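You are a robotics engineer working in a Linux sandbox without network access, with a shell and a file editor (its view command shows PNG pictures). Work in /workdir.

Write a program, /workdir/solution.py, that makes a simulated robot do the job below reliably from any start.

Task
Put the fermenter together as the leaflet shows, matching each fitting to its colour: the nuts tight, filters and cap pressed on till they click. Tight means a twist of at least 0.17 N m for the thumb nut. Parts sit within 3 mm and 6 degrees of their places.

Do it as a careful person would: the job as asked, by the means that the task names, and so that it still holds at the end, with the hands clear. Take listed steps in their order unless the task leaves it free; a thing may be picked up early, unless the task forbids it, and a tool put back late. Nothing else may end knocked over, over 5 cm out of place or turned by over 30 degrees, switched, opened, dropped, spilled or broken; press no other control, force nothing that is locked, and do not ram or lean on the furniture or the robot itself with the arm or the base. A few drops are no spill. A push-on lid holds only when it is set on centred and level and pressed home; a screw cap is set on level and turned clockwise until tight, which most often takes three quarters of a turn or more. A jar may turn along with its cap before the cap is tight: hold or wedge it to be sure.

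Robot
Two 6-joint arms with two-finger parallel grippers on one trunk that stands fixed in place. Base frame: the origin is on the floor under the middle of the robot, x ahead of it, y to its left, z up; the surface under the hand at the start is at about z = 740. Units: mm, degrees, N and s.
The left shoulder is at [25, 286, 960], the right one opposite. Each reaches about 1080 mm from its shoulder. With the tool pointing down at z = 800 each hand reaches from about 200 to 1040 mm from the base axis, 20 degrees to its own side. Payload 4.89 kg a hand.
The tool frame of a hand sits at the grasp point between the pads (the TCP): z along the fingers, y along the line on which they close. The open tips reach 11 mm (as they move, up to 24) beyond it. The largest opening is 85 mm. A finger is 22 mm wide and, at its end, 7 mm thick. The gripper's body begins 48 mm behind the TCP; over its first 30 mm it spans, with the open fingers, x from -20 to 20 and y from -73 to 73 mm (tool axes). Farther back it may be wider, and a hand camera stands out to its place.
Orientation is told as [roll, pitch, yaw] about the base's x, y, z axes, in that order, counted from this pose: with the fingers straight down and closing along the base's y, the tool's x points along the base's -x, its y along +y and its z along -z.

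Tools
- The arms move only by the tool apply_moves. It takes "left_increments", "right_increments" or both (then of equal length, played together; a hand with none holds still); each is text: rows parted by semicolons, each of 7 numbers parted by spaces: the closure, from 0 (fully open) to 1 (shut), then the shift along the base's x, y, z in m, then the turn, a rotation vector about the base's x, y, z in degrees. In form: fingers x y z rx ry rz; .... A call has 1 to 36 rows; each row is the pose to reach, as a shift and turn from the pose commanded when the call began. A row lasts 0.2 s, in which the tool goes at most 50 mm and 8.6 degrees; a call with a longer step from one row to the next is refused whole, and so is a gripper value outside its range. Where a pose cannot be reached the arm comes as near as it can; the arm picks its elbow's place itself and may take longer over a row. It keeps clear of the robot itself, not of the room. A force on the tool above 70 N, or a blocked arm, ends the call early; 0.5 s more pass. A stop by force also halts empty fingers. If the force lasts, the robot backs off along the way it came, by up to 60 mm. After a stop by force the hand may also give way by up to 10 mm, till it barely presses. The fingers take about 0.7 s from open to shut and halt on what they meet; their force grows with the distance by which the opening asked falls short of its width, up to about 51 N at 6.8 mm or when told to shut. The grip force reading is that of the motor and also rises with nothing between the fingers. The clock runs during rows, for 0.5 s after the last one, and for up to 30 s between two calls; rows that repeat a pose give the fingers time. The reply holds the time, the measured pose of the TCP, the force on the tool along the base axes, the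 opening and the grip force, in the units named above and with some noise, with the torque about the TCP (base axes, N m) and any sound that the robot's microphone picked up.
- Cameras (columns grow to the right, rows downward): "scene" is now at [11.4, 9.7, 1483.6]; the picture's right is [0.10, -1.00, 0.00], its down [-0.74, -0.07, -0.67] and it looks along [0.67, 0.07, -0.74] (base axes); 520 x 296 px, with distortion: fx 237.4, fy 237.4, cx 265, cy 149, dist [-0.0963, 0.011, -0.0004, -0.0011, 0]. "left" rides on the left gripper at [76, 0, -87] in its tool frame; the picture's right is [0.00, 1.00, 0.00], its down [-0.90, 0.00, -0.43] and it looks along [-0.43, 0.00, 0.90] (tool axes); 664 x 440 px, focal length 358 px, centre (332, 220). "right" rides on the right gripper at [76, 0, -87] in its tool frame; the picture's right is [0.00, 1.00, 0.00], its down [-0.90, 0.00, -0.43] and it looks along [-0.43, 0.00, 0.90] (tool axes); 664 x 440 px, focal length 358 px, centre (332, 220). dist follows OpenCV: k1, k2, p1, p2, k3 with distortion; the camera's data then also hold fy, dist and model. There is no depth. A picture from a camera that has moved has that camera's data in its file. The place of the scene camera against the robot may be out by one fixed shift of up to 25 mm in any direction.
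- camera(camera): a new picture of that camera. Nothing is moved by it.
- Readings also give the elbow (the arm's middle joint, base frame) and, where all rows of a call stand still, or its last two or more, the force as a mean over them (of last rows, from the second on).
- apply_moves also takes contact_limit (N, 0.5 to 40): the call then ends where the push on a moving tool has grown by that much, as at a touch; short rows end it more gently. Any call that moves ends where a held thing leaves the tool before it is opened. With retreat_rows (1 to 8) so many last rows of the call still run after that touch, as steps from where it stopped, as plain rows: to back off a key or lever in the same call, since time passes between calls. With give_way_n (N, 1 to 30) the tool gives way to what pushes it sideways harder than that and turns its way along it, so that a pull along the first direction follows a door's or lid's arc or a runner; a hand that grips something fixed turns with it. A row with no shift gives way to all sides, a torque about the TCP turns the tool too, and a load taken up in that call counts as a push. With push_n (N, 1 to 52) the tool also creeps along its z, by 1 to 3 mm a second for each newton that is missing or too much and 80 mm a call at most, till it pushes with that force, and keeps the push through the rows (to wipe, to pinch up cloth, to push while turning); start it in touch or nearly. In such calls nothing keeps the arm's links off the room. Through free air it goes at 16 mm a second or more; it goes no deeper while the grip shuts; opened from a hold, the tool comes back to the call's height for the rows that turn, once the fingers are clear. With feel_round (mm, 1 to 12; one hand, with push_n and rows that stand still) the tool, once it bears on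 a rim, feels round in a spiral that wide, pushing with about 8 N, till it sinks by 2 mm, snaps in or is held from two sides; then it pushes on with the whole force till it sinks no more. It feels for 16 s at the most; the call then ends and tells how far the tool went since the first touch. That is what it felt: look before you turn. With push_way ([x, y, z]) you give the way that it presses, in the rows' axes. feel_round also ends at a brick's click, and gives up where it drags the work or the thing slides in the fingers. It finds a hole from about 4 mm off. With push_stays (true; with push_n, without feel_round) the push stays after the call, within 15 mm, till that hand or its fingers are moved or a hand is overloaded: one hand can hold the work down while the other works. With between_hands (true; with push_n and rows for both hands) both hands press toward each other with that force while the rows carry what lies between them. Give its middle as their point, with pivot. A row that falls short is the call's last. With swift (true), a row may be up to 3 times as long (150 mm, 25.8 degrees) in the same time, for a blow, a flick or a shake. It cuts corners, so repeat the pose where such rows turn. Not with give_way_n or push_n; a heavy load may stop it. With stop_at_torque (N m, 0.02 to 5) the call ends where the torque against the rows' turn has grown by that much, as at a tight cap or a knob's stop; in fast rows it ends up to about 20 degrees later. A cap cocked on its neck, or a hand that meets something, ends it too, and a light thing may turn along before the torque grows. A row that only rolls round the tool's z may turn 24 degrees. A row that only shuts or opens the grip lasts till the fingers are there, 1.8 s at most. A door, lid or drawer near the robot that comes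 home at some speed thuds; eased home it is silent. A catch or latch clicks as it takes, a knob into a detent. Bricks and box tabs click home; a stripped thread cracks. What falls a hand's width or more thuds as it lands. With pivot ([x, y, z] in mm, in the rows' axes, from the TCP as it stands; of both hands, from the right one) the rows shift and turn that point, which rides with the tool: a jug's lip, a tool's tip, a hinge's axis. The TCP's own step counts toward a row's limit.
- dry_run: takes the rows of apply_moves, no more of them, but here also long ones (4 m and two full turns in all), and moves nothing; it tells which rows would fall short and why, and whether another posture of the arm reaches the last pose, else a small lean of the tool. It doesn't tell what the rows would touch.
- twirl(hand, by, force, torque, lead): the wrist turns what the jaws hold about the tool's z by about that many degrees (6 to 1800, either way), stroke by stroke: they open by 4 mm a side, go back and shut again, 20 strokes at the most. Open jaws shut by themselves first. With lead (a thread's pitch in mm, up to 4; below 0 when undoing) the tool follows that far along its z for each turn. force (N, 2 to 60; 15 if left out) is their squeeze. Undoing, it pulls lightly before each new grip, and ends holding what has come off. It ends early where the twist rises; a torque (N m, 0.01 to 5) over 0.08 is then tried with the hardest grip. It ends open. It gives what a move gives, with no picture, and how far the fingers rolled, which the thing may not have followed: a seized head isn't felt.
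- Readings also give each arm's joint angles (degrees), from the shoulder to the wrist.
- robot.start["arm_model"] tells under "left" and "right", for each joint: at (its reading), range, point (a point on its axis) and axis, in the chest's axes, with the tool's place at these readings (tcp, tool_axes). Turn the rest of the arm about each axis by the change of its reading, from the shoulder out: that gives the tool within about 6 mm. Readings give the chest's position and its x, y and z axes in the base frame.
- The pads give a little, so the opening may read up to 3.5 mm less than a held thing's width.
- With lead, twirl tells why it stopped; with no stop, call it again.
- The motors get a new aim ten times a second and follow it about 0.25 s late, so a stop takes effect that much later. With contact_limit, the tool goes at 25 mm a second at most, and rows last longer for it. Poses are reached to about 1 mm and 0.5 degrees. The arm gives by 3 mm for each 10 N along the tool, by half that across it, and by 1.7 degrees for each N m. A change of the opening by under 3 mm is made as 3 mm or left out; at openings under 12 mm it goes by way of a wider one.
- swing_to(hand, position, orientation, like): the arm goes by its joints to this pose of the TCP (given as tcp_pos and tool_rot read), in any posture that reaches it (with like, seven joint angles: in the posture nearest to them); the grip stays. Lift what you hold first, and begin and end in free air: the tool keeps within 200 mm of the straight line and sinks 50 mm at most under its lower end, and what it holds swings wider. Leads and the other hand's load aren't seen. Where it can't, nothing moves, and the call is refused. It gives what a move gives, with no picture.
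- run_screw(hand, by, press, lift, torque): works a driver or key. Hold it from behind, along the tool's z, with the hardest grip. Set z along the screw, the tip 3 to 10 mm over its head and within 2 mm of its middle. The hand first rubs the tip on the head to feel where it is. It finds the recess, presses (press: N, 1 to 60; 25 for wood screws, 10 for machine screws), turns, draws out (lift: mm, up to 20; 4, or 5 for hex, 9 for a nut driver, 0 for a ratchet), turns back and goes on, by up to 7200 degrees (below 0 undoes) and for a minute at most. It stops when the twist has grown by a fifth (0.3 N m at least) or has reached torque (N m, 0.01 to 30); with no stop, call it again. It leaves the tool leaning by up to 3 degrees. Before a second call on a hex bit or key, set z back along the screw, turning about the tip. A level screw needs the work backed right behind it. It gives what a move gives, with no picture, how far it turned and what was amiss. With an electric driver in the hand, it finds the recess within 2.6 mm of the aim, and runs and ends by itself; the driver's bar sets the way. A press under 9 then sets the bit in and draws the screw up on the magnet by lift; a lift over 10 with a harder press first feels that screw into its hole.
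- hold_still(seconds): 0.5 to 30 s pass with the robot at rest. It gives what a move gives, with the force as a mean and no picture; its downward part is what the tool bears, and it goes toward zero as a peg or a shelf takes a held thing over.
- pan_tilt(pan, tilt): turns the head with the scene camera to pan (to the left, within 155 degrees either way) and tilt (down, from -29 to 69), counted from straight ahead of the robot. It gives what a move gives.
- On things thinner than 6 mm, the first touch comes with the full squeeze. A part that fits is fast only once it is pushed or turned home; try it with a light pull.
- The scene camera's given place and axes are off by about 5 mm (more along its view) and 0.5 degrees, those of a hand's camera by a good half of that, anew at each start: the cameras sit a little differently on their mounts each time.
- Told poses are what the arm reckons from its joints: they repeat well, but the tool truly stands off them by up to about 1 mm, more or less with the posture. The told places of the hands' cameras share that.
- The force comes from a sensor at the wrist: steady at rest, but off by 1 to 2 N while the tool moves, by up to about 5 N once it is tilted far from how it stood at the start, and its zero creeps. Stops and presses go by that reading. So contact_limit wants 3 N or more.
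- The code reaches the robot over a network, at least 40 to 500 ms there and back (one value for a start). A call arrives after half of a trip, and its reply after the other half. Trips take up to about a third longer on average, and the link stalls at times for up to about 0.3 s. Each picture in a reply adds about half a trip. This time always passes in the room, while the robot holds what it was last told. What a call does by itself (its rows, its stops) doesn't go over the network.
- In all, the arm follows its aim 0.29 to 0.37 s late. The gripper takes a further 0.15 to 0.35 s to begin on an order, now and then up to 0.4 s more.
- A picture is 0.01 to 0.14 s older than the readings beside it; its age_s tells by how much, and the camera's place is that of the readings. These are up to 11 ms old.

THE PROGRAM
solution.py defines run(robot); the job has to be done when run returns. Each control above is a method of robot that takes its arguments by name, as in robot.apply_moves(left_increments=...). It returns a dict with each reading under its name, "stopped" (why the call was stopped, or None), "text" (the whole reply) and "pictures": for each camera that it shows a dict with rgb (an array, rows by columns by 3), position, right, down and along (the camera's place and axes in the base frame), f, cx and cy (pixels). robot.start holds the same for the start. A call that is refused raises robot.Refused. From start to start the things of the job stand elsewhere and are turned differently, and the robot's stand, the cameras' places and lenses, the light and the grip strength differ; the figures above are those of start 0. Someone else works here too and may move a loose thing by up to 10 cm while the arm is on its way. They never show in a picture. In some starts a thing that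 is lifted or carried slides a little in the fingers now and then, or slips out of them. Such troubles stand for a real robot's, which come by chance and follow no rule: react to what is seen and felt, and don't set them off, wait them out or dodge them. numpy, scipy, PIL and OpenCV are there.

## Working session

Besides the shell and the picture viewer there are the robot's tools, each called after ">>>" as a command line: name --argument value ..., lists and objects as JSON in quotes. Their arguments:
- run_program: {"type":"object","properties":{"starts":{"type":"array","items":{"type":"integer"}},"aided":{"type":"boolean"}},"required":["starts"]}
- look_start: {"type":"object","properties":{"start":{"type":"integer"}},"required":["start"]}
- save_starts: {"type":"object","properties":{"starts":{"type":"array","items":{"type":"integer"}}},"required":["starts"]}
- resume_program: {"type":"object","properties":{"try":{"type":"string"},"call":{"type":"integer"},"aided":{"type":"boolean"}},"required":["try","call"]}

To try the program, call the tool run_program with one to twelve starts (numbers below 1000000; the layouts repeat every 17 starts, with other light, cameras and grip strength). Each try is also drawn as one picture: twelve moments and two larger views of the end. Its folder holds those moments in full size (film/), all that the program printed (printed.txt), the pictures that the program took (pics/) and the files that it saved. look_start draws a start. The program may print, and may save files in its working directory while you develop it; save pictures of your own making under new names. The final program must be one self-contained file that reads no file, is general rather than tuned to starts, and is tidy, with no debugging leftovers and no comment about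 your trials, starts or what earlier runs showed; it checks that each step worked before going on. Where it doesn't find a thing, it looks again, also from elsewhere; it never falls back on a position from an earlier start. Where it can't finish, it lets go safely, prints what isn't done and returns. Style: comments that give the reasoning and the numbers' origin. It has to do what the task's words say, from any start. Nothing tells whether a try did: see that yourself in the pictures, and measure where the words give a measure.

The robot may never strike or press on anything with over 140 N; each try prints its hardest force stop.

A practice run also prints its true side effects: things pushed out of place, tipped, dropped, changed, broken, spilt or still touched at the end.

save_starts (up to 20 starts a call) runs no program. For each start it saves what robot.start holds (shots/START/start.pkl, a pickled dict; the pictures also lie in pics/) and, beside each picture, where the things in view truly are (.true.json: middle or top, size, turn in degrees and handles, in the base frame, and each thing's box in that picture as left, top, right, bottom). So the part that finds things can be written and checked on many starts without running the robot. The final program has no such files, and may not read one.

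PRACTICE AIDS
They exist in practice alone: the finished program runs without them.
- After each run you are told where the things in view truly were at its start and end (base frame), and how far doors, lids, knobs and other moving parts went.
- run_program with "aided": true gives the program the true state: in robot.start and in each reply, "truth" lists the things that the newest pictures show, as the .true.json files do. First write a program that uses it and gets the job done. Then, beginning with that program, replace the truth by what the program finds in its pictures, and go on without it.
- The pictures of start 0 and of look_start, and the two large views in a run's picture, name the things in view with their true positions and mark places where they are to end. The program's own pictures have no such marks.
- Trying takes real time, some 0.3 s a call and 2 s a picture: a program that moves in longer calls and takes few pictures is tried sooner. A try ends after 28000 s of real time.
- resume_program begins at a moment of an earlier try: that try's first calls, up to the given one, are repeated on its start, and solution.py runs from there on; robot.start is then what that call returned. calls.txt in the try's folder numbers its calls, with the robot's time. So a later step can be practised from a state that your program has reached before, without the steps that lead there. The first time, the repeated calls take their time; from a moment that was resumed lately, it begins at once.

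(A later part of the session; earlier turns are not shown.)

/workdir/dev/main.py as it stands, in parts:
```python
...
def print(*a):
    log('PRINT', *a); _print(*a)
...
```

```bash
cd /workdir/runs/017_start112 && grep -n "=== step 13" log.txt; awk '/=== step 13/,0' log.txt | grep -v warily | head -75 | cut -c1-170
```

```text
299:[439 1152s] === step 13 exhaust cooler real 1511
[439 1152s] === step 13 exhaust cooler real 1511
[439 1152s] plan exhaust cooler [ 552.8 -717.8  894.4] right cost 0.6 open 31 | yaw -40 lean 0 slack 307 | yaw 14 lean 0 slack 276 [ 645.6 -541.9  888.5]
[441 1155s]   refit exhaust cooler 0.68 [ 0.  -0.1 -0.2] [0. 0. 0.]
[443 1159s]   refit exhaust cooler 0.81 [ 0.2 -0.1 -0.2] [0. 0. 0.]
[445 1164s]   gripped 20.00 20 [-0.8  0.6  0.9] [-0.2  0.4  0.3]
[448 1170s]   hold 0.54 [1.1 0.  1. ] [ 0.3 -3.   0. ] 20.00 [-0.6  0.7  0.1]
[448 1170s]   refit head plate 0.81 [ 0.1 -0.3 -0.2] [ 0.  0. -0.]
[450 1177s]   lowered 7 [ 0.4 -0.2 -0.8] [-0.4  1.2  1.8] False
[453 1184s]   refit head plate 0.76 [0.1 0.1 0.1] [ 0.  0. -0.]
[453 1184s]   inspect exhaust cooler 0.64 [-0.1 -0.4  0.1] [0. 0. 0.]
[453 1184s] === step 14 air pipe real 1538
[453 1184s] plan air pipe [ 418.  -892.3  883.3] right cost 3.8 open 24.7 | yaw -70 lean 0 slack 297 | yaw -56 lean 0 slack 251 [ 676.5 -556.9  888.4]
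[455 1190s]   refit air pipe 0.81 [ 0.2 -0.1 -0.3] [0. 0. 0.]
[457 1193s]   refit air pipe 0.76 [ 0.4 -0.1 -0.2] [0. 0. 0.]
[459 1197s]   gripped 17.90 17.70 [-0.7  0.6  1.1] [-0.2 -0.2  0.1]
[462 1205s]   hold 0.65 [ 0.1 -0.   0.1] [ 0.1 -0.2  0. ] 17.90 [-0.6  0.6  0.3]
[462 1205s]   refit head plate 0.61 [0.1 0.2 0.2] [ 0.  0. -0.]
[465 1218s]   lowered 7 [ 0.2 -0.6 -0.7] [-0.7  0.3  1.9] False
[468 1225s]   refit head plate 0.77 [-0.1 -0.   0.3] [ 0.  0. -0.]
[468 1225s]   inspect air pipe 0.71 [ 0.1 -0.  -0.2] [0. 0. 0.]
[468 1225s] === step 15 cap real 1570
[468 1225s] plan cap [ 482.  -929.8  758.8] right cost 2.9 open 27 | yaw -90 lean -20 slack 179 | yaw -116 lean -20 slack 309 [ 618.  -561.2  918.7]
[470 1231s]   refit cap 0.79 [-0.   0.1 -0. ] [0. 0. 0.]
[472 1235s]   refit cap 0.81 [0.2 0.3 0.1] [0. 0. 0.]
[474 1240s]   gripped 16.00 16 [-1.6  0.6  0.9] [ 0.2 -0.7  0. ]
[477 1246s]   hold 0.71 [0.2 0.  0.5] [-0.4 -0.3 -0.1] 16.00 [-1.5 -0.   0.5]
[477 1246s]   refit head plate 0.84 [ 0.1 -0.6  0.3] [0.  0.  0.1]
[477 1246s]   refit sampling pipe 0.86 [-0.2  0.  -0.1] [0. 0. 0.]
[479 1252s]   lowered 7 [ 0.  -0.2 -0.4] [-1.7  0.4  2. ] False
[482 1260s]   refit head plate 0.59 [-0.2  0.6 -0.2] [0.  0.  0.1]
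[482 1260s]   inspect cap 0.75 [ 0.8 -0.6  0.3] [0. 0. 0.]
[484 1265s]   refit head plate 0.70 [-0.3 -0.  -0.2] [0.  0.  0.3]
[485 1269s]   touched right 0.00 [ 0.5 -0.3 -1.5] False
[486 1271s]   pressed 20 [ 0.9 -0.2 -2. ] [-3.7  1.8 17.4] 0.00 False None
[487 1274s]     !! snap None
[487 1274s]   pressed 30 [ 0.6 -0.2 -2.9] [-4.7  2.  27.6] 0.00 True None
[489 1278s] === step 16 exhaust filter real 1624
[489 1278s] relay exhaust filter [ 271.9 -754.2  760.7] right cost 5.3 open 33 | yaw -95 lean -0 slack 529 | yaw -0 lean 0 slack 210 [ 778.9 -300.   760.8]
[491 1291s]   refit exhaust filter 0.72 [-0.2 -0.  -0.1] [ 0.3 -0.   0.1]
[491 1291s]     ends [72. 57.]
[493 1295s]   refit exhaust filter 0.67 [ 0.1 -0.3 -0.2] [ 0.3 -0.  -0.5]
[493 1295s]     ends [67. 50.]
[495 1300s]   gripped 22.10 22 [-0.7  0.4  1.1] [-0.2 -0.3  0. ]
[498 1308s]   hold 0.79 [-0.1 -0.   0.2] [0.  0.2 0.1] 22.10 [-0.6  0.6  0.8]
[500 1314s]   lowered 7 [-0.  -0.2 -0.5] [-1.1  0.4  2.1] False
[503 1321s] sighted exhaust filter 0.55 [ 754.7 -302.8  768.3]
[505 1325s]   confirm [(0.65, 90), (0.37, 0), (0.39, 180)]
[505 1325s]   refit exhaust filter 0.66 [ 0.1  0.  -0.3] [-0.   0.1  0.1]
[505 1325s]     ends [66. 49.]
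[505 1325s] plan exhaust filter [ 760.2 -302.8  760.2] right cost 4.9 open 33 | yaw 0 lean 30 slack 329 | yaw -45 lean -60 slack 46 [ 645.  -542.4  940.8]
[507 1329s]   refit exhaust filter 0.79 [ 1.  -0.  -0.1] [-0.   0.5 -0.2]
[507 1329s]     ends [79. 58.]
[509 1333s]   refit exhaust filter 0.73 [-0.6 -0.1  0.3] [0.  0.1 0.4]
[509 1333s]     ends [73. 50.]
[511 1337s]   gripped 21.60 22 [-1.7 -2.   2.7] [-0.5 -0.   0.8]
[514 1345s]   hold 0.47 [ 0.7 -0.  -0.2] [ 0.1 -0.1  0.2] 21.60 [-1.   2.2 -1.1]
[514 1345s]   refit head plate 0.80 [ 0.8 -0.2 -0. ] [ 0.   0.  -0.8]
[514 1345s]   refit exhaust cooler 0.76 [ 0.1 -0.1 -0. ] [0. 0. 0.]
[516 1350s]   lowered 7 [-0.3  0.3  6.8] [-1.5  1.9 -1.1] False
[517 1352s]   lowered 12 [-0.8  0.1  0.6] [-1.4  1.8  0.9] False
[520 1360s]   refit head plate 0.75 [-0.3  0.   0.3] [0.  0.  0.3]
[520 1360s]   inspect exhaust filter 0.76 [ 0.1 -0.2  0.1] [0. 0. 0.]
[522 1364s]   refit head plate 0.74 [-0.3 -0.  -0.1] [0. 0. 0.]
[523 1368s]   touched right 0.00 [ 0.6 -0.1 -1.2] False
[524 1371s]   pressed 20 [ 1.1 -0.5 -2.1] [-1.   0.1 16.8] 0.00 False None
[525 1373s]     !! snap None
[525 1373s]   pressed 30 [ 0.9 -0.3 -2.7] [-2.8  0.5 28. ] 0.00 True None
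[527 1377s] === step 17 air filter real 1720
[527 1377s] plan air filter [ 257.6 -623.3  760. ] right cost 6.3 open 33 | yaw -51 lean -30 slack 495 | yaw -26 lean 60 slack 464 [ 676.3 -557.   918.7]
[529 1383s]   refit air filter 0.63 [-0.1  0.7 -0.3] [-0.3 -0.3  0.2]
[529 1383s]     ends [62. 49.]
[531 1387s]   refit air filter 0.63 [ 0.3 -0.2 -0.4] [-0.4 -0.3 -0. ]
[531 1387s]     ends [63. 52.]
[533 1392s]   gripped 22.10 22 [-0.6  1.2  2.1] [0.6 0.  1.7]
[536 1400s]   hold 0.39 [-0.2 -0.   1.1] [-0.   0.7  0. ] 22.10 [-1.5 -2.8  1.3]
```

```bash
cd /workdir/runs/017_start112 && awk '/=== step 17/,0' log.txt | tail -n +8 | head -70 | cut -c1-170; python3 - <<'E'
import json
last=None
for l in open('truth.txt'):
    n,t=json.loads(l)
    if n>500:
        for x in t:
            if 'cooler' in str(x.get('name')) or 'filter' in str(x.get('name')):
                s=str(x)[:200]
                print(n,s)
    if n>560: break
E
```

```text
[536 1400s]     warily 0.39 0.38
[536 1400s]   hold 0.39 [-0.2 -0.   1.1] [-0.   0.7  0. ] 22.10 [-1.5 -2.8  1.3]
[536 1400s]   refit head plate 0.27 [-1.1  0.7 -0.1] [0.  0.  0.1]
[536 1400s]   refit air pipe nan [0. 0. 0.] [0. 0. 0.]
[540 1407s]     warily 0.07 0.11
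[540 1407s]   hold 0.07 [-1.1  0.  -1.5] [-0.3 -1.2  0.4] 22.10 [-1.4 -3.   0.1]
[540 1407s]   refit head plate 0.27 [-1.2  0.6 -0.2] [ 0.   0.  -0.1]
[540 1407s]   refit air pipe nan [0. 0. 0.] [0. 0. 0.]
[544 1414s]     warily 0.06 0.13
[544 1414s]   hold 0.06 [ 1.2 -0.  -0.4] [-0.1  1.2  0.2] 22.10 [-1.2 -2.8  0.2]
[544 1414s]   refit head plate 0.26 [-1.2  0.5 -0.2] [ 0.  0. -0.]
[544 1414s]   refit air pipe nan [0. 0. 0.] [0. 0. 0.]
[546 1419s] put back
[548 1426s]     warily 0.07 0.12
[548 1426s]   hold 0.07 [ 0.   0.1 -0.3] [-0.2  0.6  0.4] 22.10 [-1.   1.2 -0.9]
[550 1432s]   lowered 7 [-0.5  0.2  0.6] [-1.2  1.2  0.7] False
[551 1434s] PRINT Trying again: the air filter did not go down into its place.
[553 1440s]   refit head plate 0.77 [ 0.   0.1 -0.1] [0.  0.  0.2]
[568 1478s] sighted air filter 0.41 [ 730.6 -520.4  768.8]
[570 1482s]   confirm []
[570 1482s]   refit air filter 0.06 [-1.5  3.4 -0. ] [0. 0. 0.]
[570 1482s] sighted air filter 0.38 [ 754.9 -499.4  768.6]
[572 1485s]   confirm []
[572 1485s]   refit air filter 0.00 [ 0.3  0.7 -0. ] [0. 0. 0.]
[601 1551s] sighted air filter 0.41 [ 774.2 -577.3  768.8]
[603 1557s]   confirm []
[603 1557s]   refit air filter -0.00 [-4.8 -1.2 -0. ] [0. 0. 0.]
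[603 1557s] sighted air filter 0.41 [ 792.6 -578.3  760.8]
[605 1560s]   confirm []
[605 1560s]   refit air filter 0.00 [ 0.6 -1.   0. ] [ 0.1 -0.  -1.3]
[619 1590s]   refit head plate 0.80 [0.  0.1 0.1] [ 0.   0.  -0.1]
[619 1590s]     warily 0.05 0.33
[619 1590s]   inspect air filter 0.33 [-6.2  4.3 -9.5] [ 5.  -0.9 -0. ]
[621 1595s]   refit head plate 0.82 [ 0.1 -0.3  0. ] [ 0.   0.  -0.1]
[621 1595s]     warily 0.04 0.27
[621 1595s]   inspect air filter 0.27 [-8.2 -3.7 -6.4] [ 1.1 -4.5 -0. ]
[623 1602s]   refit head plate 0.24 [0.5 0.4 0.3] [0.  0.  0.2]
[623 1602s]     warily 0.15 0.28
[623 1602s]   inspect air filter 0.28 [-0.4  8.3 -8. ] [ 3.5  3.1 -0. ]
[623 1602s] PRINT Trying again: the air filter is nowhere to be seen.
[625 1607s]   refit head plate 0.78 [-0.2  0.3 -0.1] [0.  0.  0.2]
[669 1711s] sighted air filter 0.48 [ 792.6 -578.7  760.9]
[671 1717s]   confirm []
[671 1717s]   refit air filter -0.00 [ 1.  -0.9  0. ] [ 0.1 -0.  -1.7]
[673 1723s] sighted air filter 0.41 [ 257.9 -620.4  760.9]
[675 1728s]   confirm []
[675 1728s]   refit air filter 0.08 [8.5 1.  0. ] [-0.4 -0.3 -6.6]
[687 1753s]   refit head plate 0.79 [ 0.3 -0.4  0.2] [ 0.   0.  -0.1]
[687 1753s]     warily 0.05 0.33
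[687 1753s]   inspect air filter 0.33 [ -5.9   4.  -10.3] [ 4.1 -1.  -0. ]
[689 1757s]   refit head plate 0.25 [-0.1  0.1  0. ] [ 0.  0. -0.]
[689 1757s]     warily 0.07 0.27
[689 1757s]   inspect air filter 0.27 [-6.4 -4.1 -6.1] [ 3.5  1.5 -0. ]
[691 1764s]   refit head plate 0.24 [0.5 0.3 0.2] [0.  0.  0.1]
[691 1764s]     warily 0.14 0.32
[691 1764s]   inspect air filter 0.32 [-0.3  8.5 -7.9] [3.9 2.6 0. ]
[691 1764s] PRINT Trying again: the air filter is nowhere to be seen.
[693 1770s]   refit head plate 0.77 [-0.2  0.3 -0.1] [0.  0.  0.1]
[737 1874s] sighted air filter 0.47 [ 789.1 -582.6  761. ]
[739 1880s]   confirm []
[739 1880s]   refit air filter 0.00 [ 0.4 -1.1 -0.1] [ 0.1 -0.1  1.5]
[739 1880s] sighted air filter 0.43 [ 775.2 -577.5  768.7]
[741 1882s]   confirm []
[741 1882s]   refit air filter 0.00 [-5.4 -1.  -0. ] [0. 0. 0.]
[741 1882s] sighted air filter 0.38 [ 773.3 -577.2  768.6]
[743 1885s]   confirm []
[743 1885s]   refit air filter -0.00 [-1.  -2.5  0. ] [0. 0. 0.]
[757 1915s]   refit head plate 0.81 [ 0.1 -0.1  0.1] [ 0.   0.  -0.1]
[757 1915s]     warily 0.08 0.36
[757 1915s]   inspect air filter 0.36 [ -6.3   4.  -11. ] [ 4.   0.3 -0. ]
503 {'name': 'exhaust cooler', 'centre': [646.0, -542.0, 905.0], 'size': [20.0, 20.0, 90.0], 'yaw': -73.0, 'tilt': 0, 'foot_top_z': [860.0, 950.0]}
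503 {'name': 'exhaust filter', 'centre': [759.0, -303.0, 761.0], 'size': [22.0, 22.0, 38.0], 'yaw': -90.0, 'tilt': 90, 'foot_top_z': [747.0, 775.0]}
505 {'name': 'exhaust cooler', 'centre': [646.0, -542.0, 905.0], 'size': [20.0, 20.0, 90.0], 'yaw': -73.0, 'tilt': 0, 'foot_top_z': [860.0, 950.0]}
505 {'name': 'exhaust filter', 'centre': [759.0, -303.0, 761.0], 'size': [22.0, 22.0, 38.0], 'yaw': -90.0, 'tilt': 90, 'foot_top_z': [747.0, 775.0]}
507 {'name': 'exhaust cooler', 'centre': [646.0, -542.0, 905.0], 'size': [20.0, 20.0, 90.0], 'yaw': -73.0, 'tilt': 0, 'foot_top_z': [860.0, 950.0]}
507 {'name': 'exhaust filter', 'centre': [759.0, -303.0, 761.0], 'size': [22.0, 22.0, 38.0], 'yaw': -90.0, 'tilt': 90, 'foot_top_z': [747.0, 775.0]}
509 {'name': 'exhaust cooler', 'centre': [646.0, -542.0, 905.0], 'size': [20.0, 20.0, 90.0], 'yaw': -73.0, 'tilt': 0, 'foot_top_z': [860.0, 950.0]}
509 {'name': 'exhaust filter', 'centre': [759.0, -303.0, 761.0], 'size': [22.0, 22.0, 38.0], 'yaw': -90.0, 'tilt': 90, 'foot_top_z': [747.0, 775.0]}
514 {'name': 'exhaust cooler', 'centre': [646.0, -542.0, 905.0], 'size': [20.0, 20.0, 90.0], 'yaw': -73.0, 'tilt': 0, 'foot_top_z': [860.0, 950.0]}
514 {'name': 'air filter', 'centre': [257.0, -623.0, 761.0], 'size': [22.0, 22.0, 38.0], 'yaw': 130.0, 'tilt': 90, 'foot_top_z': [750.0, 772.0]}
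514 {'name': 'exhaust filter', 'centre': [645.0, -542.0, 1016.0], 'size': [22.0, 22.0, 38.0], 'yaw': -60.0, 'tilt': 1, 'foot_top_z': [997.0, 1035.0]}
520 {'name': 'exhaust cooler', 'centre': [646.0, -542.0, 905.0], 'size': [20.0, 20.0, 90.0], 'yaw': -73.0, 'tilt': 0, 'foot_top_z': [860.0, 950.0]}
522 {'name': 'exhaust cooler', 'centre': [646.0, -542.0, 905.0], 'size': [20.0, 20.0, 90.0], 'yaw': -73.0, 'tilt': 0, 'foot_top_z': [860.0, 950.0]}
529 {'name': 'exhaust cooler', 'centre': [646.0, -542.0, 905.0], 'size': [20.0, 20.0, 90.0], 'yaw': -73.0, 'tilt': 0, 'foot_top_z': [860.0, 950.0]}
529 {'name': 'air filter', 'centre': [257.0, -623.0, 761.0], 'size': [22.0, 22.0, 38.0], 'yaw': 130.0, 'tilt': 90, 'foot_top_z': [750.0, 772.0]}
529 {'name': 'exhaust filter', 'centre': [646.0, -543.0, 959.0], 'size': [22.0, 22.0, 38.0], 'yaw': -61.0, 'tilt': 0, 'foot_top_z': [940.0, 978.0]}
531 {'name': 'exhaust cooler', 'centre': [646.0, -542.0, 905.0], 'size': [20.0, 20.0, 90.0], 'yaw': -73.0, 'tilt': 0, 'foot_top_z': [860.0, 950.0]}
531 {'name': 'air filter', 'centre': [257.0, -623.0, 761.0], 'size': [22.0, 22.0, 38.0], 'yaw': 130.0, 'tilt': 90, 'foot_top_z': [750.0, 772.0]}
531 {'name': 'exhaust filter', 'centre': [646.0, -543.0, 959.0], 'size': [22.0, 22.0, 38.0], 'yaw': -61.0, 'tilt': 0, 'foot_top_z': [940.0, 978.0]}
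536 {'name': 'exhaust cooler', 'centre': [646.0, -542.0, 905.0], 'size': [20.0, 20.0, 90.0], 'yaw': -73.0, 'tilt': 0, 'foot_top_z': [860.0, 950.0]}
536 {'name': 'air filter', 'centre': [676.0, -557.0, 992.0], 'size': [22.0, 22.0, 38.0], 'yaw': 151.0, 'tilt': 2, 'foot_top_z': [973.0, 1012.0]}
536 {'name': 'exhaust filter', 'centre': [646.0, -543.0, 959.0], 'size': [22.0, 22.0, 38.0], 'yaw': -61.0, 'tilt': 0, 'foot_top_z': [940.0, 978.0]}
540 {'name': 'exhaust cooler', 'centre': [646.0, -542.0, 939.0], 'size': [20.0, 20.0, 90.0], 'yaw': -73.0, 'tilt': 0, 'foot_top_z': [894.0, 984.0]}
540 {'name': 'exhaust filter', 'centre': [645.0, -542.0, 993.0], 'size': [22.0, 22.0, 38.0], 'yaw': -61.0, 'tilt': 0, 'foot_top_z': [974.0, 1012.0]}
544 {'name': 'exhaust cooler', 'centre': [646.0, -542.0, 939.0], 'size': [20.0, 20.0, 90.0], 'yaw': -73.0, 'tilt': 0, 'foot_top_z': [894.0, 984.0]}
544 {'name': 'exhaust filter', 'centre': [645.0, -542.0, 993.0], 'size': [22.0, 22.0, 38.0], 'yaw': -61.0, 'tilt': 0, 'foot_top_z': [974.0, 1012.0]}
548 {'name': 'exhaust cooler', 'centre': [228.0, -587.0, 829.0], 'size': [20.0, 20.0, 90.0], 'yaw': -116.0, 'tilt': 60, 'foot_top_z': [794.0, 863.0]}
548 {'name': 'exhaust filter', 'centre': [258.0, -622.0, 856.0], 'size': [22.0, 22.0, 38.0], 'yaw': -105.0, 'tilt': 60, 'foot_top_z': [833.0, 878.0]}
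553 {'name': 'exhaust cooler', 'centre': [224.0, -583.0, 765.0], 'size': [20.0, 20.0, 90.0], 'yaw': -109.0, 'tilt': 69, 'foot_top_z': [736.0, 794.0]}
555 {'name': 'exhaust cooler', 'centre': [224.0, -583.0, 765.0], 'size': [20.0, 20.0, 90.0], 'yaw': -109.0, 'tilt': 69, 'foot_top_z': [736.0, 794.0]}
555 {'name': 'air filter', 'centre': [260.0, -622.0, 762.0], 'size': [22.0, 22.0, 38.0], 'yaw': 74.0, 'tilt': 80, 'foot_top_z': [745.0, 778.0]}
555 {'name': 'exhaust filter', 'centre': [259.0, -620.0, 784.0], 'size': [22.0, 22.0, 38.0], 'yaw': -95.0, 'tilt': 69, 'foot_top_z': [764.0, 804.0]}
558 {'name': 'exhaust cooler', 'centre': [224.0, -583.0, 765.0], 'size': [20.0, 20.0, 90.0], 'yaw': -109.0, 'tilt': 69, 'foot_top_z': [736.0, 794.0]}
558 {'name': 'air filter', 'centre': [260.0, -622.0, 762.0], 'size': [22.0, 22.0, 38.0], 'yaw': 74.0, 'tilt': 80, 'foot_top_z': [745.0, 778.0]}
558 {'name': 'exhaust filter', 'centre': [259.0, -620.0, 784.0], 'size': [22.0, 22.0, 38.0], 'yaw': -95.0, 'tilt': 69, 'foot_top_z': [764.0, 804.0]}
560 {'name': 'exhaust cooler', 'centre': [224.0, -583.0, 765.0], 'size': [20.0, 20.0, 90.0], 'yaw': -109.0, 'tilt': 69, 'foot_top_z': [736.0, 794.0]}
560 {'name': 'air filter', 'centre': [260.0, -622.0, 762.0], 'size': [22.0, 22.0, 38.0], 'yaw': 74.0, 'tilt': 80, 'foot_top_z': [745.0, 778.0]}
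560 {'name': 'exhaust filter', 'centre': [259.0, -620.0, 784.0], 'size': [22.0, 22.0, 38.0], 'yaw': -95.0, 'tilt': 69, 'foot_top_z': [764.0, 804.0]}
562 {'name': 'exhaust cooler', 'centre': [224.0, -583.0, 765.0], 'size': [20.0, 20.0, 90.0], 'yaw': -109.0, 'tilt': 69, 'foot_top_z': [736.0, 794.0]}
562 {'name': 'air filter', 'centre': [260.0, -622.0, 762.0], 'size': [22.0, 22.0, 38.0], 'yaw': 74.0, 'tilt': 80, 'foot_top_z': [745.0, 778.0]}
562 {'name': 'exhaust filter', 'centre': [259.0, -620.0, 784.0], 'size': [22.0, 22.0, 38.0], 'yaw': -95.0, 'tilt': 69, 'foot_top_z': [764.0, 804.0]}
```

```bash
cd /workdir/runs/017_start107 && grep -n -E "PRINT|MISHAP|=== step|Trace|Error" log.txt | cut -c1-150 | head -70
```

```text
57:[34 106s] === step 0 vessel real 205
69:[50 148s] === step 1 cage real 239
82:[64 184s] === step 2 stirrer real 270
97:[79 221s] === step 3 gasket real 302
110:[93 250s] === step 4 head plate real 328
122:[108 284s] MISHAP nut [414.8 -98.8 745.5] right cost 10.5 open 34.6 | yaw -40 lean -60 slack 332 | yaw 90 lean 30 slack 370 [ 600.  -151.   748.4]
139:[134 377s] MISHAP nut [ 599.2 -158.9  747.9] right cost 5.3 open 34.6 | yaw 91 lean -44 slack 217 | yaw 40 lean 45 slack 474 [ 600.  -160.   754.7
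151:[150 413s] === step 5 nut real 513
198:[219 616s] === step 6 nut real 736
203:[228 634s] PRINT Trying again: MISHAP nut.
231:[275 759s] === step 9 temperature probe real 892
236:[285 780s] PRINT Trying again: MISHAP temperature probe.
252:[307 838s] === step 10 oxygen probe real 947
257:[316 855s] PRINT Trying again: MISHAP oxygen probe.
273:[338 911s] === step 11 acidity probe real 1017
278:[348 936s] PRINT Trying again: MISHAP acidity probe.
294:[370 996s] === step 12 sampling pipe real 1086
299:[380 1018s] PRINT Trying again: MISHAP sampling pipe.
315:[402 1073s] === step 13 exhaust cooler real 1144
320:[412 1097s] PRINT Trying again: MISHAP exhaust cooler.
336:[434 1148s] === step 14 air pipe real 1198
341:[444 1170s] PRINT Trying again: MISHAP air pipe.
357:[467 1228s] MISHAP cap [ 619.3 -310.7  745.5] right cost 12.0 open 23 | yaw -60 lean -60 slack 205 | yaw 90 lean 30 slack 469 [460.  -51.  744.7]
368:[484 1297s] MISHAP cap [460.1 -59.6 743.9] right cost 9.0 open 23 | yaw 90 lean -59 slack 176 | yaw 30 lean 30 slack 510 [460.  -60.  754.7]
380:[500 1332s] === step 15 cap real 1375
411:[541 1463s] === step 16 exhaust filter real 1505
418:[551 1486s] PRINT Trying again: MISHAP exhaust filter.
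444:[582 1565s] === step 17 air filter real 1608
451:[592 1588s] PRINT Trying again: MISHAP air filter.
477:[623 1666s] === step 18 motor real 1728
482:[632 1684s] PRINT Trying again: MISHAP motor.
501:[657 1748s] PRINT Trying again: the fermenter no longer stood where it had been seen.
520:[683 1817s] PRINT Trying again: the fermenter no longer stood where it had been seen.
542:[721 1916s] PRINT Trying again: the fermenter no longer stood where it had been seen.
564:[765 2036s] PRINT END
```

```bash
cd /workdir/runs/017_start109 && awk '/=== step 3 /,/=== step 4 /' log.txt | grep -v warily | cut -c1-170; for s in 109 111 112 146; do echo $s; grep -E "released|snap" ../017_start$s/log.txt | awk '{printf "%s ", $4}'; echo; done
```

```text
[96 322s] === step 3 gasket real 372
[96 322s] plan gasket [707.  195.4 743.1] right cost 0.9 open 25.2 | yaw 60 lean 0 slack 39 | yaw 16 lean 0 slack 43 [833.  -64.  849.6]
[99 336s]   refit gasket 0.85 [ 0.2 -0.5  0. ] [0. 0. 0.]
[101 340s]   refit gasket 0.71 [-0.3 -0.1 -0.1] [0. 0. 0.]
[103 344s]   gripped 12.80 14.20 [ 0.  -0.6  0.1] [-0.2  0.3  0.1]
[106 351s]   hold 0.69 [ 0.1 -0.6  0.2] [-0.2  0.   0.1] 12.80 [ 0.2 -0.2 -0.2]
[106 351s]   refit stand 0.35 [ 0.3  0.2 -0.5] [0.  0.  0.9]
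[106 351s]   refit vessel 0.78 [-0.1 -0.2  0.1] [0. 0. 0.]
[110 358s]   hold 0.68 [ 0.1 -0.1 -0. ] [ 0.  -0.2  0.1] 12.80 [ 0.1 -0.4 -0.7]
[110 358s]   refit stand 0.40 [-0.8  0.  -0.4] [ 0.   0.  -0.1]
[110 358s]   refit vessel 0.75 [0.7 0.3 0.6] [0. 0. 0.]
[114 365s]   hold 0.68 [ 0. -0.  0.] [ 0.1 -0.   0. ] 12.80 [ 0.2 -1.  -1.1]
[114 365s]   refit stand 0.36 [ 0.  -0.1 -0.2] [0. 0. 0.]
[114 365s]   refit vessel 0.77 [0. 0. 0.] [0. 0. 0.]
[116 370s] put back
[118 375s]   hold 0.68 [ 0.  -0.   0.1] [ 0.1 -0.   0. ] 12.80 [-0.2 -0.7 -0.8]
[120 381s]   lowered 7 [-0.1  0.3 -0. ] [ 0.3 -0.5  0.2] False
[121 384s] PRINT Trying again: the gasket did not go down into its place.
[123 389s]   refit stand 0.37 [0.4 0.1 0.1] [0. 0. 0.]
[128 404s] sighted gasket 0.92 [705.  196.4 743.2]
[130 409s]   confirm []
[130 409s]   refit gasket 0.85 [ 0.5 -0.2 -0.2] [0. 0. 0.]
[130 409s] plan gasket [705.5 196.2 743. ] right cost 0.9 open 25.2 | yaw 30 lean 0 slack 37 | yaw 17 lean 0 slack 58 [831.7 -62.7 850. ]
[133 422s]   refit gasket 0.81 [ 1.8 -1.  -0.1] [0. 0. 0.]
[135 425s]   refit gasket 0.74 [-0.5 -0.1 -0.1] [0. 0. 0.]
[137 430s]   gripped 12.80 14.20 [ 0.4 -0.7  0.1] [ 0.1 -0.1  0.4]
[140 437s]   hold 0.64 [0.4 0.2 1.2] [-0.8 -0.8 -0.4] 12.80 [ 0.5 -1.3 -0.7]
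[140 437s]   refit stand 0.73 [-0.5  0.1 -0. ] [ 0.   0.  -0.2]
[140 437s]   refit vessel 0.76 [ 1.6 -1.2 -0.2] [0. 0. 0.]
[142 442s]   lowered 7 [-0.   0.1 -0.8] [ 0.5 -0.6  0.3] False
[145 449s]   refit stand 0.71 [ 0.3 -0.  -0.1] [0. 0. 0.]
[145 449s]   inspect gasket 0.86 [0.1 0.7 0.1] [0. 0. 0.]
[145 449s] === step 4 head plate real 475
109
0.26 0.43 0.31 0.29 0.30 0.44 0.33 0.30 snap snap snap 
111
0.38 0.29 0.31 0.30 0.38 0.31 0.32 0.28 snap snap snap 
112
0.29 0.26 0.29 0.27 0.31 0.27 0.28 0.32 snap snap 
146
0.25 0.42 0.26 0.25 0.37 0.28 0.32 0.33 
```

```bash
cd /workdir/runs/017_start109 && grep -A1 -E "^#(105|107|108|111|115|141) " raw.txt | cut -c1-620; ls o0106* o0140*; python3 - <<'E'
import json
for l in open('truth.txt'):
    n,t=json.loads(l)
    if n in (106,110,140,145):
        for x in t:
            if x['name'] in ('gasket','vessel','stand','glass vessel','stirrer','stirrer shaft') or 'stand' in x['name'] or 'gasket' in x['name']:
                print(n,str(x)[:200])
E
```

```text
#105 apply_moves {'right_increments': '17 rows .. 1.00000 0.15765 -0.23407 0.13156 0.05348 0.08115 -43.51848'}
time_s: 351.0 | tcp_pos: [817.7, -12.3, 927.9] | tool_rot: [0.1, -0.1, 16.6] | contact_force: [-0.1, 0.0, -0.2] | mean force: [0.24, -0.17, -0.21] | ft_torque: [0.0, 0.0, 0.01] | finger_gap: 12.8 | gripper_force: 42.1 | joint angles: [19.3, 57.4, 0.0, 35.4, 92.9, 89.9, 2.7] STOP=None []
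--
#107 apply_moves {'right_increments': '8 rows .. 1.00000 -0.00012 0.00050 -0.03863 -0.21882 -0.04410 0.08677', 'contact_limit': 7}
time_s: 354.3 | tcp_pos: [817.9, -12.1, 898.5] | tool_rot: [-0.4, 0.0, 16.6] | contact_force: [-0.5, -1.0, 0.7] | ft_torque: [0.11, 0.0, 0.01] | finger_gap: 12.8 | gripper_force: 41.8 | joint angles: [19.4, 58.2, 0.0, 38.3, 96.4, 90.4, 2.8] | stopped in row 8 (right hand): the force on the tool changed by as much as was asked; the commanded pose now lies on the row's line, as far along as the tool got STOP=stopped in row 8 (right hand): the force on the tool changed by as much as was asked; the commanded pose now lies on the row's line, as far along as the tool got ['stopped in row 8 (right hand)']
--
#108 apply_moves {'right_increments': '4 rows .. 1.00000 0.00000 0.00000 0.00500 0.00000 0.00000 0.00000'}
time_s: 356.0 | tcp_pos: [817.7, -12.0, 903.1] | tool_rot: [-0.3, 0.1, 16.6] | contact_force: [-0.4, -0.4, -0.7] | mean force: [-0.07, -0.58, -0.79] | ft_torque: [0.06, -0.04, 0.0] | finger_gap: 12.8 | gripper_force: 41.4 | joint angles: [19.4, 58.0, 0.0, 37.7, 95.7, 90.3, 2.8] STOP=None []
--
#111 apply_moves {'right_increments': '8 rows .. 1.00000 -0.00003 0.00053 -0.03873 0.01123 0.14209 -0.01410', 'contact_limit': 7}
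time_s: 361.5 | tcp_pos: [817.8, -11.1, 898.4] | tool_rot: [-0.3, 0.1, 16.7] | contact_force: [0.5, -0.7, 0.4] | ft_torque: [0.08, -0.02, 0.01] | finger_gap: 12.8 | gripper_force: 41.1 | joint angles: [19.5, 58.3, 0.0, 38.0, 96.2, 90.3, 2.9] | stopped in row 8 (right hand): the force on the tool changed by as much as was asked; the commanded pose now lies on the row's line, as far along as the tool got STOP=stopped in row 8 (right hand): the force on the tool changed by as much as was asked; the commanded pose now lies on the row's line, as far along as the tool got ['stopped in row 8 (right hand)']
--
#115 apply_moves {'right_increments': '8 rows .. 1.00000 0.00024 -0.00010 -0.03887 0.10677 0.05092 0.02405', 'contact_limit': 7}
time_s: 368.6 | tcp_pos: [817.8, -11.8, 898.5] | tool_rot: [-0.2, 0.0, 16.7] | contact_force: [-0.3, -0.9, 1.4] | ft_torque: [0.13, 0.02, 0.0] | finger_gap: 12.8 | gripper_force: 41.6 | joint angles: [19.4, 58.1, 0.0, 38.3, 96.4, 90.2, 2.8] | stopped in row 8 (right hand): the force on the tool changed by as much as was asked; the commanded pose now lies on the row's line, as far along as the tool got STOP=stopped in row 8 (right hand): the force on the tool changed by as much as was asked; the commanded pose now lies on the row's line, as far along as the tool got ['stopped in row 8 (right hand)']
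--
#141 apply_moves {'right_increments': '8 rows .. 1.00000 0.00145 -0.00093 -0.03829 -0.96935 0.60922 -0.64566', 'contact_limit': 7}
time_s: 440.0 | tcp_pos: [848.2, -115.1, 889.7] | tool_rot: [-1.1, 0.7, 15.8] | contact_force: [0.3, -0.4, -0.6] | ft_torque: [0.03, 0.05, 0.02] | finger_gap: 12.8 | gripper_force: 41.3 | joint angles: [12.3, 55.8, 0.0, 43.9, 99.0, 91.1, -3.5] STOP=None []
o0106_039_held_gasket.jpg
o0106_040_stand.jpg
o0106_041_vessel.jpg
o0140_053_held_gasket.jpg
o0140_054_stand.jpg
o0140_055_vessel.jpg
106 {'name': 'fermenter stand', 'centre': [831.0, -63.0, 809.0], 'size': [170.0, 156.0, 142.0], 'yaw': 77.0, 'tilt': 0, 'foot_top_z': [738.0, 880.0]}
106 {'name': 'glass vessel', 'centre': [832.0, -63.0, 807.0], 'size': [114.0, 114.0, 100.0], 'yaw': -171.0, 'tilt': 0, 'foot_top_z': [757.0, 857.0]}
106 {'name': 'stirrer', 'centre': [833.0, -63.0, 837.0], 'size': [40.0, 35.0, 106.0], 'yaw': 138.0, 'tilt': 0, 'foot_top_z': [784.0, 890.0]}
106 {'name': 'gasket', 'centre': [832.0, -63.0, 906.0], 'size': [122.0, 122.0, 10.0], 'yaw': -124.0, 'tilt': 0, 'foot_top_z': [901.0, 912.0]}
110 {'name': 'fermenter stand', 'centre': [831.0, -63.0, 809.0], 'size': [170.0, 156.0, 142.0], 'yaw': 77.0, 'tilt': 0, 'foot_top_z': [738.0, 880.0]}
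110 {'name': 'glass vessel', 'centre': [832.0, -63.0, 807.0], 'size': [114.0, 114.0, 100.0], 'yaw': -171.0, 'tilt': 0, 'foot_top_z': [757.0, 857.0]}
110 {'name': 'stirrer', 'centre': [833.0, -63.0, 837.0], 'size': [40.0, 35.0, 106.0], 'yaw': 138.0, 'tilt': 0, 'foot_top_z': [784.0, 890.0]}
110 {'name': 'gasket', 'centre': [833.0, -63.0, 907.0], 'size': [122.0, 122.0, 10.0], 'yaw': -124.0, 'tilt': 0, 'foot_top_z': [901.0, 912.0]}
140 {'name': 'fermenter stand', 'centre': [831.0, -63.0, 809.0], 'size': [170.0, 156.0, 142.0], 'yaw': 77.0, 'tilt': 0, 'foot_top_z': [738.0, 880.0]}
140 {'name': 'glass vessel', 'centre': [832.0, -63.0, 807.0], 'size': [114.0, 114.0, 100.0], 'yaw': -171.0, 'tilt': 0, 'foot_top_z': [757.0, 857.0]}
140 {'name': 'stirrer', 'centre': [833.0, -63.0, 837.0], 'size': [40.0, 35.0, 106.0], 'yaw': 138.0, 'tilt': 0, 'foot_top_z': [784.0, 890.0]}
140 {'name': 'gasket', 'centre': [831.0, -61.0, 907.0], 'size': [122.0, 122.0, 10.0], 'yaw': -94.0, 'tilt': 0, 'foot_top_z': [902.0, 913.0]}
145 {'name': 'fermenter stand', 'centre': [831.0, -63.0, 809.0], 'size': [170.0, 156.0, 142.0], 'yaw': 77.0, 'tilt': 0, 'foot_top_z': [738.0, 880.0]}
145 {'name': 'glass vessel', 'centre': [832.0, -63.0, 807.0], 'size': [114.0, 114.0, 100.0], 'yaw': -171.0, 'tilt': 0, 'foot_top_z': [757.0, 857.0]}
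145 {'name': 'stirrer', 'centre': [833.0, -63.0, 837.0], 'size': [40.0, 35.0, 106.0], 'yaw': 138.0, 'tilt': 0, 'foot_top_z': [784.0, 890.0]}
145 {'name': 'gasket', 'centre': [832.0, -62.0, 855.0], 'size': [122.0, 122.0, 10.0], 'yaw': -94.0, 'tilt': 0, 'foot_top_z': [850.0, 860.0]}
```

```bash
cd /workdir/runs/017_start107 && sed -n 477,564p log.txt | grep -v warily | cut -c1-170 | head -60
```

```text
[623 1666s] === step 18 motor real 1728
[623 1666s] plan motor [ 910.3 -200.3  779.5] right cost 0.9 open 45 | yaw 10 lean 0 slack 34 | yaw 5 lean 0 slack 93 [611.5 139.7 870.8]
[625 1672s]   refit motor 0.82 [-0.   0.2 -0.2] [0. 0. 0.]
[627 1675s]   refit motor 0.80 [-0.3 -0.  -0.3] [0. 0. 0.]
[629 1678s]   gripped 34.00 34 [-0.1  0.1  0.9] [-0.2  0.   0.1]
[632 1684s] PRINT Trying again: MISHAP motor.
[635 1693s]   refit head plate 0.79 [ 0.9 -0.   0.3] [0.  0.  0.1]
[638 1702s] sighted motor 0.66 [ 884.9 -239.8  753.4]
[640 1706s]   confirm [(0.71, 90), (0.49, 90)]
[640 1706s]   refit motor 0.71 [ 0.  0. -0.] [ 0.1 -0.1  0. ]
[640 1706s]     ends [71. 53.]
[640 1706s] plan motor [ 884.6 -239.9  753.3] right cost 5.7 open 45 | yaw -122 lean -60 slack 205 | yaw 15 lean 30 slack 209 [612.3 139.6 871.1]
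[643 1715s]   refit motor 0.84 [ 0.8 -0.8 -0.3] [-0.1  0.1 -0.1]
[643 1715s]     ends [84. 63.]
[645 1718s]   refit motor 0.80 [ 0.  -0.1  0.1] [-0.1  0.   0. ]
[645 1718s]     ends [80. 50.]
[647 1722s]   gripped 34.00 34 [-0.4 -1.   0.8] [ 0.1  0.2 -0. ]
[651 1732s]   hold 0.81 [-0.2  0.   0.1] [ 0.4  0.  -0.2] 34.00 [-0.   0.2 -2.7]
[651 1732s]   refit head plate 0.20 [-1.1  0.7  0. ] [0.  0.  0.2]
[651 1732s] put back
[654 1740s]   hold 0.82 [-0.1 -0.   0.2] [ 0.   0.1 -0. ] 34.00 [-0.2 -0.8 -1.5]
[656 1745s]   lowered 7 [ 0.3  0.1 -0.5] [-1.  -0.8  0.6] False
[657 1748s] PRINT Trying again: the fermenter no longer stood where it had been seen.
[661 1760s]   refit head plate 0.81 [ 0.  -0.   0.2] [0. 0. 0.]
[664 1769s] sighted motor 0.66 [ 884.3 -239.3  753.4]
[666 1774s]   confirm [(0.72, 90), (0.45, 90)]
[666 1774s]   refit motor 0.71 [0. 0. 0.] [ 0.2 -0.1  0. ]
[666 1774s]     ends [72. 53.]
[666 1774s] plan motor [ 884.  -239.2  753.3] right cost 5.7 open 45 | yaw -123 lean -60 slack 206 | yaw 15 lean 30 slack 209 [612.4 139.6 871.3]
[669 1782s]   refit motor 0.79 [ 0.8 -0.9 -0.4] [-0.2  0.1 -0.2]
[669 1782s]     ends [79. 59.]
[671 1785s]   refit motor 0.80 [-0.1  0.1 -0.2] [-0.1  0.1  0.1]
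[671 1785s]     ends [80. 49.]
[673 1789s]   gripped 33.60 34 [-0.5 -1.1  1. ] [-0.4 -0.4  0.1]
[677 1799s]   hold 0.79 [-0.   0.1  0.7] [ 0.3  0.4 -0.2] 33.60 [-0.  -0.  -2.6]
[677 1799s]   refit head plate 0.21 [-1.4  0.5 -0.2] [0.  0.  0.2]
[677 1799s] put back
[680 1809s]   hold 0.82 [-0.1 -0.1  0.2] [ 0.1  0.1 -0. ] 33.60 [-0.4 -0.6 -1.9]
[682 1814s]   lowered 7 [ 0.2 -0.3 -0.6] [-0.7  0.2  0.8] False
[683 1817s] PRINT Trying again: the fermenter no longer stood where it had been seen.
[687 1828s]   refit head plate 0.24 [0.2 0.1 0. ] [0. 0. 0.]
[696 1852s] sighted motor 0.69 [1067.6 -579.8  753.7]
[698 1857s]   confirm []
[698 1857s]   refit motor 0.02 [ 0.6 -0.1  0.2] [ 0.1 -0.2 -2.3]
[701 1866s] sighted motor 0.71 [ 884.1 -240.3  753.5]
[704 1874s]   confirm [(0.73, 90)]
[704 1874s]   refit motor 0.71 [0.  0.1 0.2] [ 0.5 -0.3  0.1]
[704 1874s]     ends [71. 53.]
[704 1874s] plan motor [ 884.1 -239.7  753.1] right cost 5.7 open 45 | yaw -123 lean -61 slack 206 | yaw 15 lean 30 slack 210 [611.7 139.1 871.4]
[707 1883s]   refit motor 0.81 [ 1.  -0.9 -0.4] [-0.2  0.2 -0.3]
[707 1883s]     ends [81. 60.]
[709 1886s]   refit motor 0.79 [-0.2 -0.   0. ] [-0.   0.   0.1]
[709 1886s]     ends [79. 49.]
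[711 1890s]   gripped 33.20 34 [-0.4 -0.6  0.8] [ 0.3  0.3 -0.3]
[715 1900s]   hold 0.78 [0.2 0.1 0.1] [ 0.5 -0.  -0.3] 33.20 [-0.1  0.1 -2.9]
[715 1900s]   refit head plate 0.19 [-0.7  1.1 -0. ] [0.  0.  0.3]
[715 1900s] put back
[718 1908s]   hold 0.81 [-0. -0.  0.] [ 0. -0. -0.] 33.20 [-0.5 -0.9 -1.9]
[720 1913s]   lowered 7 [ 0.2  0.2 -0.3] [-1.5 -0.7  0.3] False
[721 1916s] PRINT Trying again: the fermenter no longer stood where it had been seen.
```

```bash
cd /workdir/runs && for s in 109 111 112 146 103 107; do echo "$s: $(grep -E 'refit stand|table' 017_start$s/log.txt | head -9 | awk '{printf "%s ", ($3=="table"? $4 : $5)}')"; done; cat ../dev/t10.py; sed -n 1,12p 017_start109/log.txt | cut -c1-150; ls 017_start109 | grep -E "^p00[0-4]" | tr '\n' ' '
```

```text
109: 738.31 0.49 0.24 0.30 0.35 0.31 0.34 0.26 0.35 
111: 735.54 0.71 0.49 0.64 0.53 0.58 0.81 0.43 0.81 
112: 749.84 0.75 0.40 0.57 0.59 0.48 0.44 0.50 0.67 
146: 733.90 0.76 0.74 0.34 0.68 0.69 0.69 0.53 0.69 
103: 742.70 0.69 0.79 0.52 0.54 0.60 0.51 0.51 0.54 
107: 736.74 0.76 0.49 0.70 0.54 0.70 0.68 0.63 0.73 
from dv import *
def shots(run):
    out=[]
    for name,text,pic,cam,tool,gap,pose in pickle.load(open(f'{run}/fits.pkl','rb')):
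        out.append((name,text,pic,cam,tool,gap,pose))
    return out
def get(run,rec):
    rgb=cv2.imread(f'{run}/{rec[2]}')[:,:,::-1]
    s=Shot(dict(rgb=rgb,f=357.5,cx=332,cy=220),rec[3],rec[4],rec[5]);s.rgb=rgb;return s
if __name__=='__main__':
  for st in (1,12,5):
    run=f'../runs/010_start{st}';R=shots(run);plate=None;seen=set();rows=[]
    print(st,[json.load(open(f)).get('f') for f in sorted(glob.glob(run+'/pics/*.json'))[3:6]])
    go=False
    for r in R:
        if 'held_temperature' in r[0]: go=True
        if r[1].startswith('head plate'): plate=r[6]
        if not go or r[2] in seen: continue
        seen.add(r[2]);s=get(run,r)
        if np.linalg.norm(s.tool[:2,3]-plate[:2,3])>90: continue
        p,sc=fit(KINDS['head plate'].shape,plate,[s],(2,2,2,0,0,1))
        if sc>.5: rows.append((r[0],sc,p[:3,3],heading(-s.tool[:3,0]),angle(s.tool[:3,2],-UP),s.tool[2,3]-p[2,3],(inverse(s.tool)@s.camera)[0,3]))
    m=np.mean([x[2] for x in rows],0)
    for x in sorted(rows,key=lambda x:(round(x[6],1),x[3])): print(f'{x[0][:24]:24} {x[1]:.2f} {x[2]-m} yaw {x[3]:.0f} lean {x[4]:.0f} h {x[5]:.0f} mount {x[6]:.1f}')
[4 9s] calibrated left 0.90 [ 0.  -0.2 -1.5]
[6 11s] calibrated right 0.93 [-1.4 -0.3 -2.9]
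[26 60s] table 738.31 [-0.6  0.3  1. ]
[26 60s] sighted leaflet 0.87 [987.8 -22.8 783.9]
[26 60s] sighted head plate 0.84 [740.8 390.7 754.1]
[26 60s] sighted gasket 0.80 [705.4 195.9 743.3]
[26 60s] sighted vessel 0.79 [880.8 165.  788.1]
[26 60s] sighted cage 0.67 [1005.6  362.1  783.5]
[26 60s] sighted holder 0.87 [ 681.  -130.1  752.8]
[26 60s] sighted motor 0.81 [ 636.2 -367.2  781.3]
[26 60s] sighted nut 0.93 [681.3  25.4 747.3]
[26 60s] sighted nut 0.93 [ 483.3 -368.1  747.3]
p0004.png p0006.png p0008.png p0010.png p0013.png p0015.png p0018.png p0020.png p0022.png p0024.png p0026.png p0028.png p0030.png p0032.png p0035.png p0037.png p0042.png p0048.png 
```

```bash
cd /workdir/runs/017_start103 && awk '/=== step 9 /,0' log.txt | grep -v warily | cut -c1-170 | head -24; python3 - <<'E'
import json
L=[json.loads(l) for l in open('truth.txt')]
k=0
for n,t in L:
    for x in t:
        if 'temperature' in x['name'] and x['tilt']>20 and k<4:
            print(n,str(x)[:200]);k+=1
            print([ (y['name'],y['centre'],y['tilt']) for y in t if 'nut' in y['name']])
E
cd ../017_start107; sed -n '122,185p;357,410p' log.txt | grep -E "MISHAP|confirm|plan|relay|inspect|hold|snap" | cut -c1-170
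```

```text
[315 868s] === step 9 temperature probe real 902
[315 868s] plan temperature probe [ 729.  -226.4  878.2] right cost 1.0 open 28.7 | yaw 50 lean 0 slack 199 | yaw 79 lean 0 slack 105 [716.8  12.7 881.3]
[317 875s]   refit temperature probe 0.67 [ 0.1  0.2 -0.1] [0. 0. 0.]
[319 879s]   refit temperature probe 0.65 [ 0.3 -0.1  0. ] [0. 0. 0.]
[321 883s]   gripped 17.60 17.70 [-0.5 -0.  -0.1] [-0.2 -0.  -0.4]
[325 893s] PRINT Trying again: MISHAP temperature probe.
[327 896s]   refit head plate 0.86 [-0.8 -0.3  0.2] [ 0.  0. -0.]
[329 902s] sighted temperature probe 0.58 [825.5  35.  751.8]
[331 906s]   confirm []
[331 906s]   refit temperature probe 0.02 [-8.8  6.5 -0.1] [-0.1  0.1 15.1]
[336 923s] sighted temperature probe 0.50 [ 572.  -231.4  877.9]
[338 928s]   confirm []
[338 928s]   refit temperature probe 0.01 [-2.8 -2.1 -0. ] [0. 0. 0.]
[359 976s] sighted temperature probe 0.43 [ 553.9 -219.7  877.8]
[362 985s]   confirm []
[362 985s]   refit temperature probe 0.03 [-4.6  7.2  0. ] [0. 0. 0.]
[365 992s] sighted temperature probe 0.41 [ 568.8 -330.3  877.7]
[368 999s]   confirm []
[368 999s]   refit temperature probe 0.00 [-1.4  0.5 -0. ] [0. 0. 0.]
[390 1055s] sighted temperature probe 0.44 [ 547.2 -289.8  877.8]
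[392 1060s]   confirm []
[392 1060s]   refit temperature probe 0.14 [-12.8  -6.   -0.2] [0. 0. 0.]
[408 1100s]   refit head plate 0.82 [ 0.6 -0.  -0.4] [ 0.  0. -0.]
[408 1100s]   inspect temperature probe 0.59 [-6.  -2.6 -5.6] [  6.6 -14.8   0. ]
327 {'name': 'temperature probe', 'centre': [577.0, -256.0, 753.0], 'size': [18.0, 18.0, 135.0], 'yaw': -4.0, 'tilt': 90, 'foot_top_z': [741.0, 764.0]}
[('thumb nut', [557.0, -264.0, 753.0], 180), ('thumb nut', [674.0, 98.0, 881.0], 0), ('thumb nut', [753.0, -19.0, 882.0], 0)]
329 {'name': 'temperature probe', 'centre': [577.0, -256.0, 753.0], 'size': [18.0, 18.0, 135.0], 'yaw': -4.0, 'tilt': 90, 'foot_top_z': [741.0, 764.0]}
[('thumb nut', [557.0, -264.0, 753.0], 180), ('thumb nut', [674.0, 98.0, 881.0], 0), ('thumb nut', [753.0, -19.0, 882.0], 0)]
331 {'name': 'temperature probe', 'centre': [577.0, -256.0, 753.0], 'size': [18.0, 18.0, 135.0], 'yaw': -4.0, 'tilt': 90, 'foot_top_z': [741.0, 764.0]}
[('thumb nut', [557.0, -264.0, 753.0], 180), ('thumb nut', [674.0, 98.0, 881.0], 0), ('thumb nut', [753.0, -19.0, 882.0], 0)]
334 {'name': 'temperature probe', 'centre': [577.0, -256.0, 753.0], 'size': [18.0, 18.0, 135.0], 'yaw': -4.0, 'tilt': 90, 'foot_top_z': [741.0, 764.0]}
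[('thumb nut', [557.0, -264.0, 753.0], 180), ('thumb nut', [674.0, 98.0, 881.0], 0), ('thumb nut', [753.0, -19.0, 882.0], 0)]
[108 284s] MISHAP nut [414.8 -98.8 745.5] right cost 10.5 open 34.6 | yaw -40 lean -60 slack 332 | yaw 90 lean 30 slack 370 [ 600.  -151.   748.4]
[119 342s]   hold 0.82 [-0.9  0.1 -0.1] [0.1 0.1 0.2] 23.70 [-0.1 -0.7  0.2]
[126 360s]   confirm []
[128 362s]   confirm []
[134 377s]   confirm [(0.51, 0), (0.68, 90), (0.42, 180)]
[134 377s] MISHAP nut [ 599.2 -158.9  747.9] right cost 5.3 open 34.6 | yaw 91 lean -44 slack 217 | yaw 40 lean 45 slack 474 [ 600.  -160.   754.7]
[143 398s]   hold 0.66 [-0.   0.1  0.7] [ 0.2 -0.1 -0.2] 23.70 [-0.2 -0.6 -0.5]
[150 413s]   confirm [(0.77, 0), (0.4, 90), (0.84, 180)]
[150 413s] relay nut [ 599.7 -159.3  745.3] right cost 11.2 open 34.6 | yaw 40 lean 45 slack 473 | yaw 90 lean -45 slack 211 [ 600.  -151.   748.4]
[159 459s]   hold 0.68 [-0.1  0.   0.5] [ 0.1  0.2 -0.1] 23.70 [ 0.1 -0.2 -0.3]
[166 476s]   confirm []
[168 479s]   confirm []
[175 499s]   confirm []
[177 503s]   confirm [(0.47, 0), (0.68, 90), (0.34, 180)]
[177 503s] plan nut [ 596.4 -160.4  747.9] right cost 5.8 open 34.6 | yaw 91 lean 31 slack 373 | yaw -45 lean -60 slack 52 [659.4  85.  870.1]
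[187 526s]   hold 0.85 [ 0.  -0.1  0.5] [-0.1 -1.3 -0.2] 23.70 [-0.3 -1.9  1.6]
[193 540s]   inspect nut 0.90 [-0.8 -0.1 -0.1] [0. 0. 0.]
[467 1228s] MISHAP cap [ 619.3 -310.7  745.5] right cost 12.0 open 23 | yaw -60 lean -60 slack 205 | yaw 90 lean 30 slack 469 [460.  -51.  744.7]
[477 1281s]   hold 0.83 [ 0.3 -0.   0.4] [0.1 0.3 0.1] 15.50 [-0.3 -0.9  0.7]
[484 1297s]   confirm [(0.33, 0), (0.62, 90), (0.35, 180)]
[484 1297s] MISHAP cap [460.1 -59.6 743.9] right cost 9.0 open 23 | yaw 90 lean -59 slack 176 | yaw 30 lean 30 slack 510 [460.  -60.  754.7]
[493 1318s]   hold 0.76 [0.  0.  0.4] [ 0.3  1.1 -0.2] 15.50 [-0.2 -0.2 -0.3]
[500 1332s]   confirm [(0.76, 0), (0.51, 90), (0.86, 180)]
[500 1332s] relay cap [459.4 -60.5 745.2] left cost 13.0 open 23 | yaw -120 lean -60 slack 165 | yaw -45 lean 30 slack 423 [453.6 -53.6 744.7]
[511 1386s]   hold 0.64 [-0.2 -0.1  0.6] [-0.1  0.2 -0.1] 15.30 [ 1.1 -1.7  1.4]
[519 1406s]   confirm [(0.34, 0), (0.66, 90), (0.34, 180)]
[519 1406s] plan cap [458.4 -59.  743.9] right cost 9.7 open 23 | yaw -47 lean -59 slack 307 | yaw 25 lean 30 slack 209 [608.1 174.  905.2]
[528 1428s]   hold 0.30 [-0.6  0.   0.7] [ 0.1 -0.2 -0.1] 15.30 [-0.4 -0.5 -0.4]
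[533 1440s]   inspect cap 0.74 [-0.3  0.4  0.1] [0. 0. 0.]
[539 1459s]     !! snap None
```

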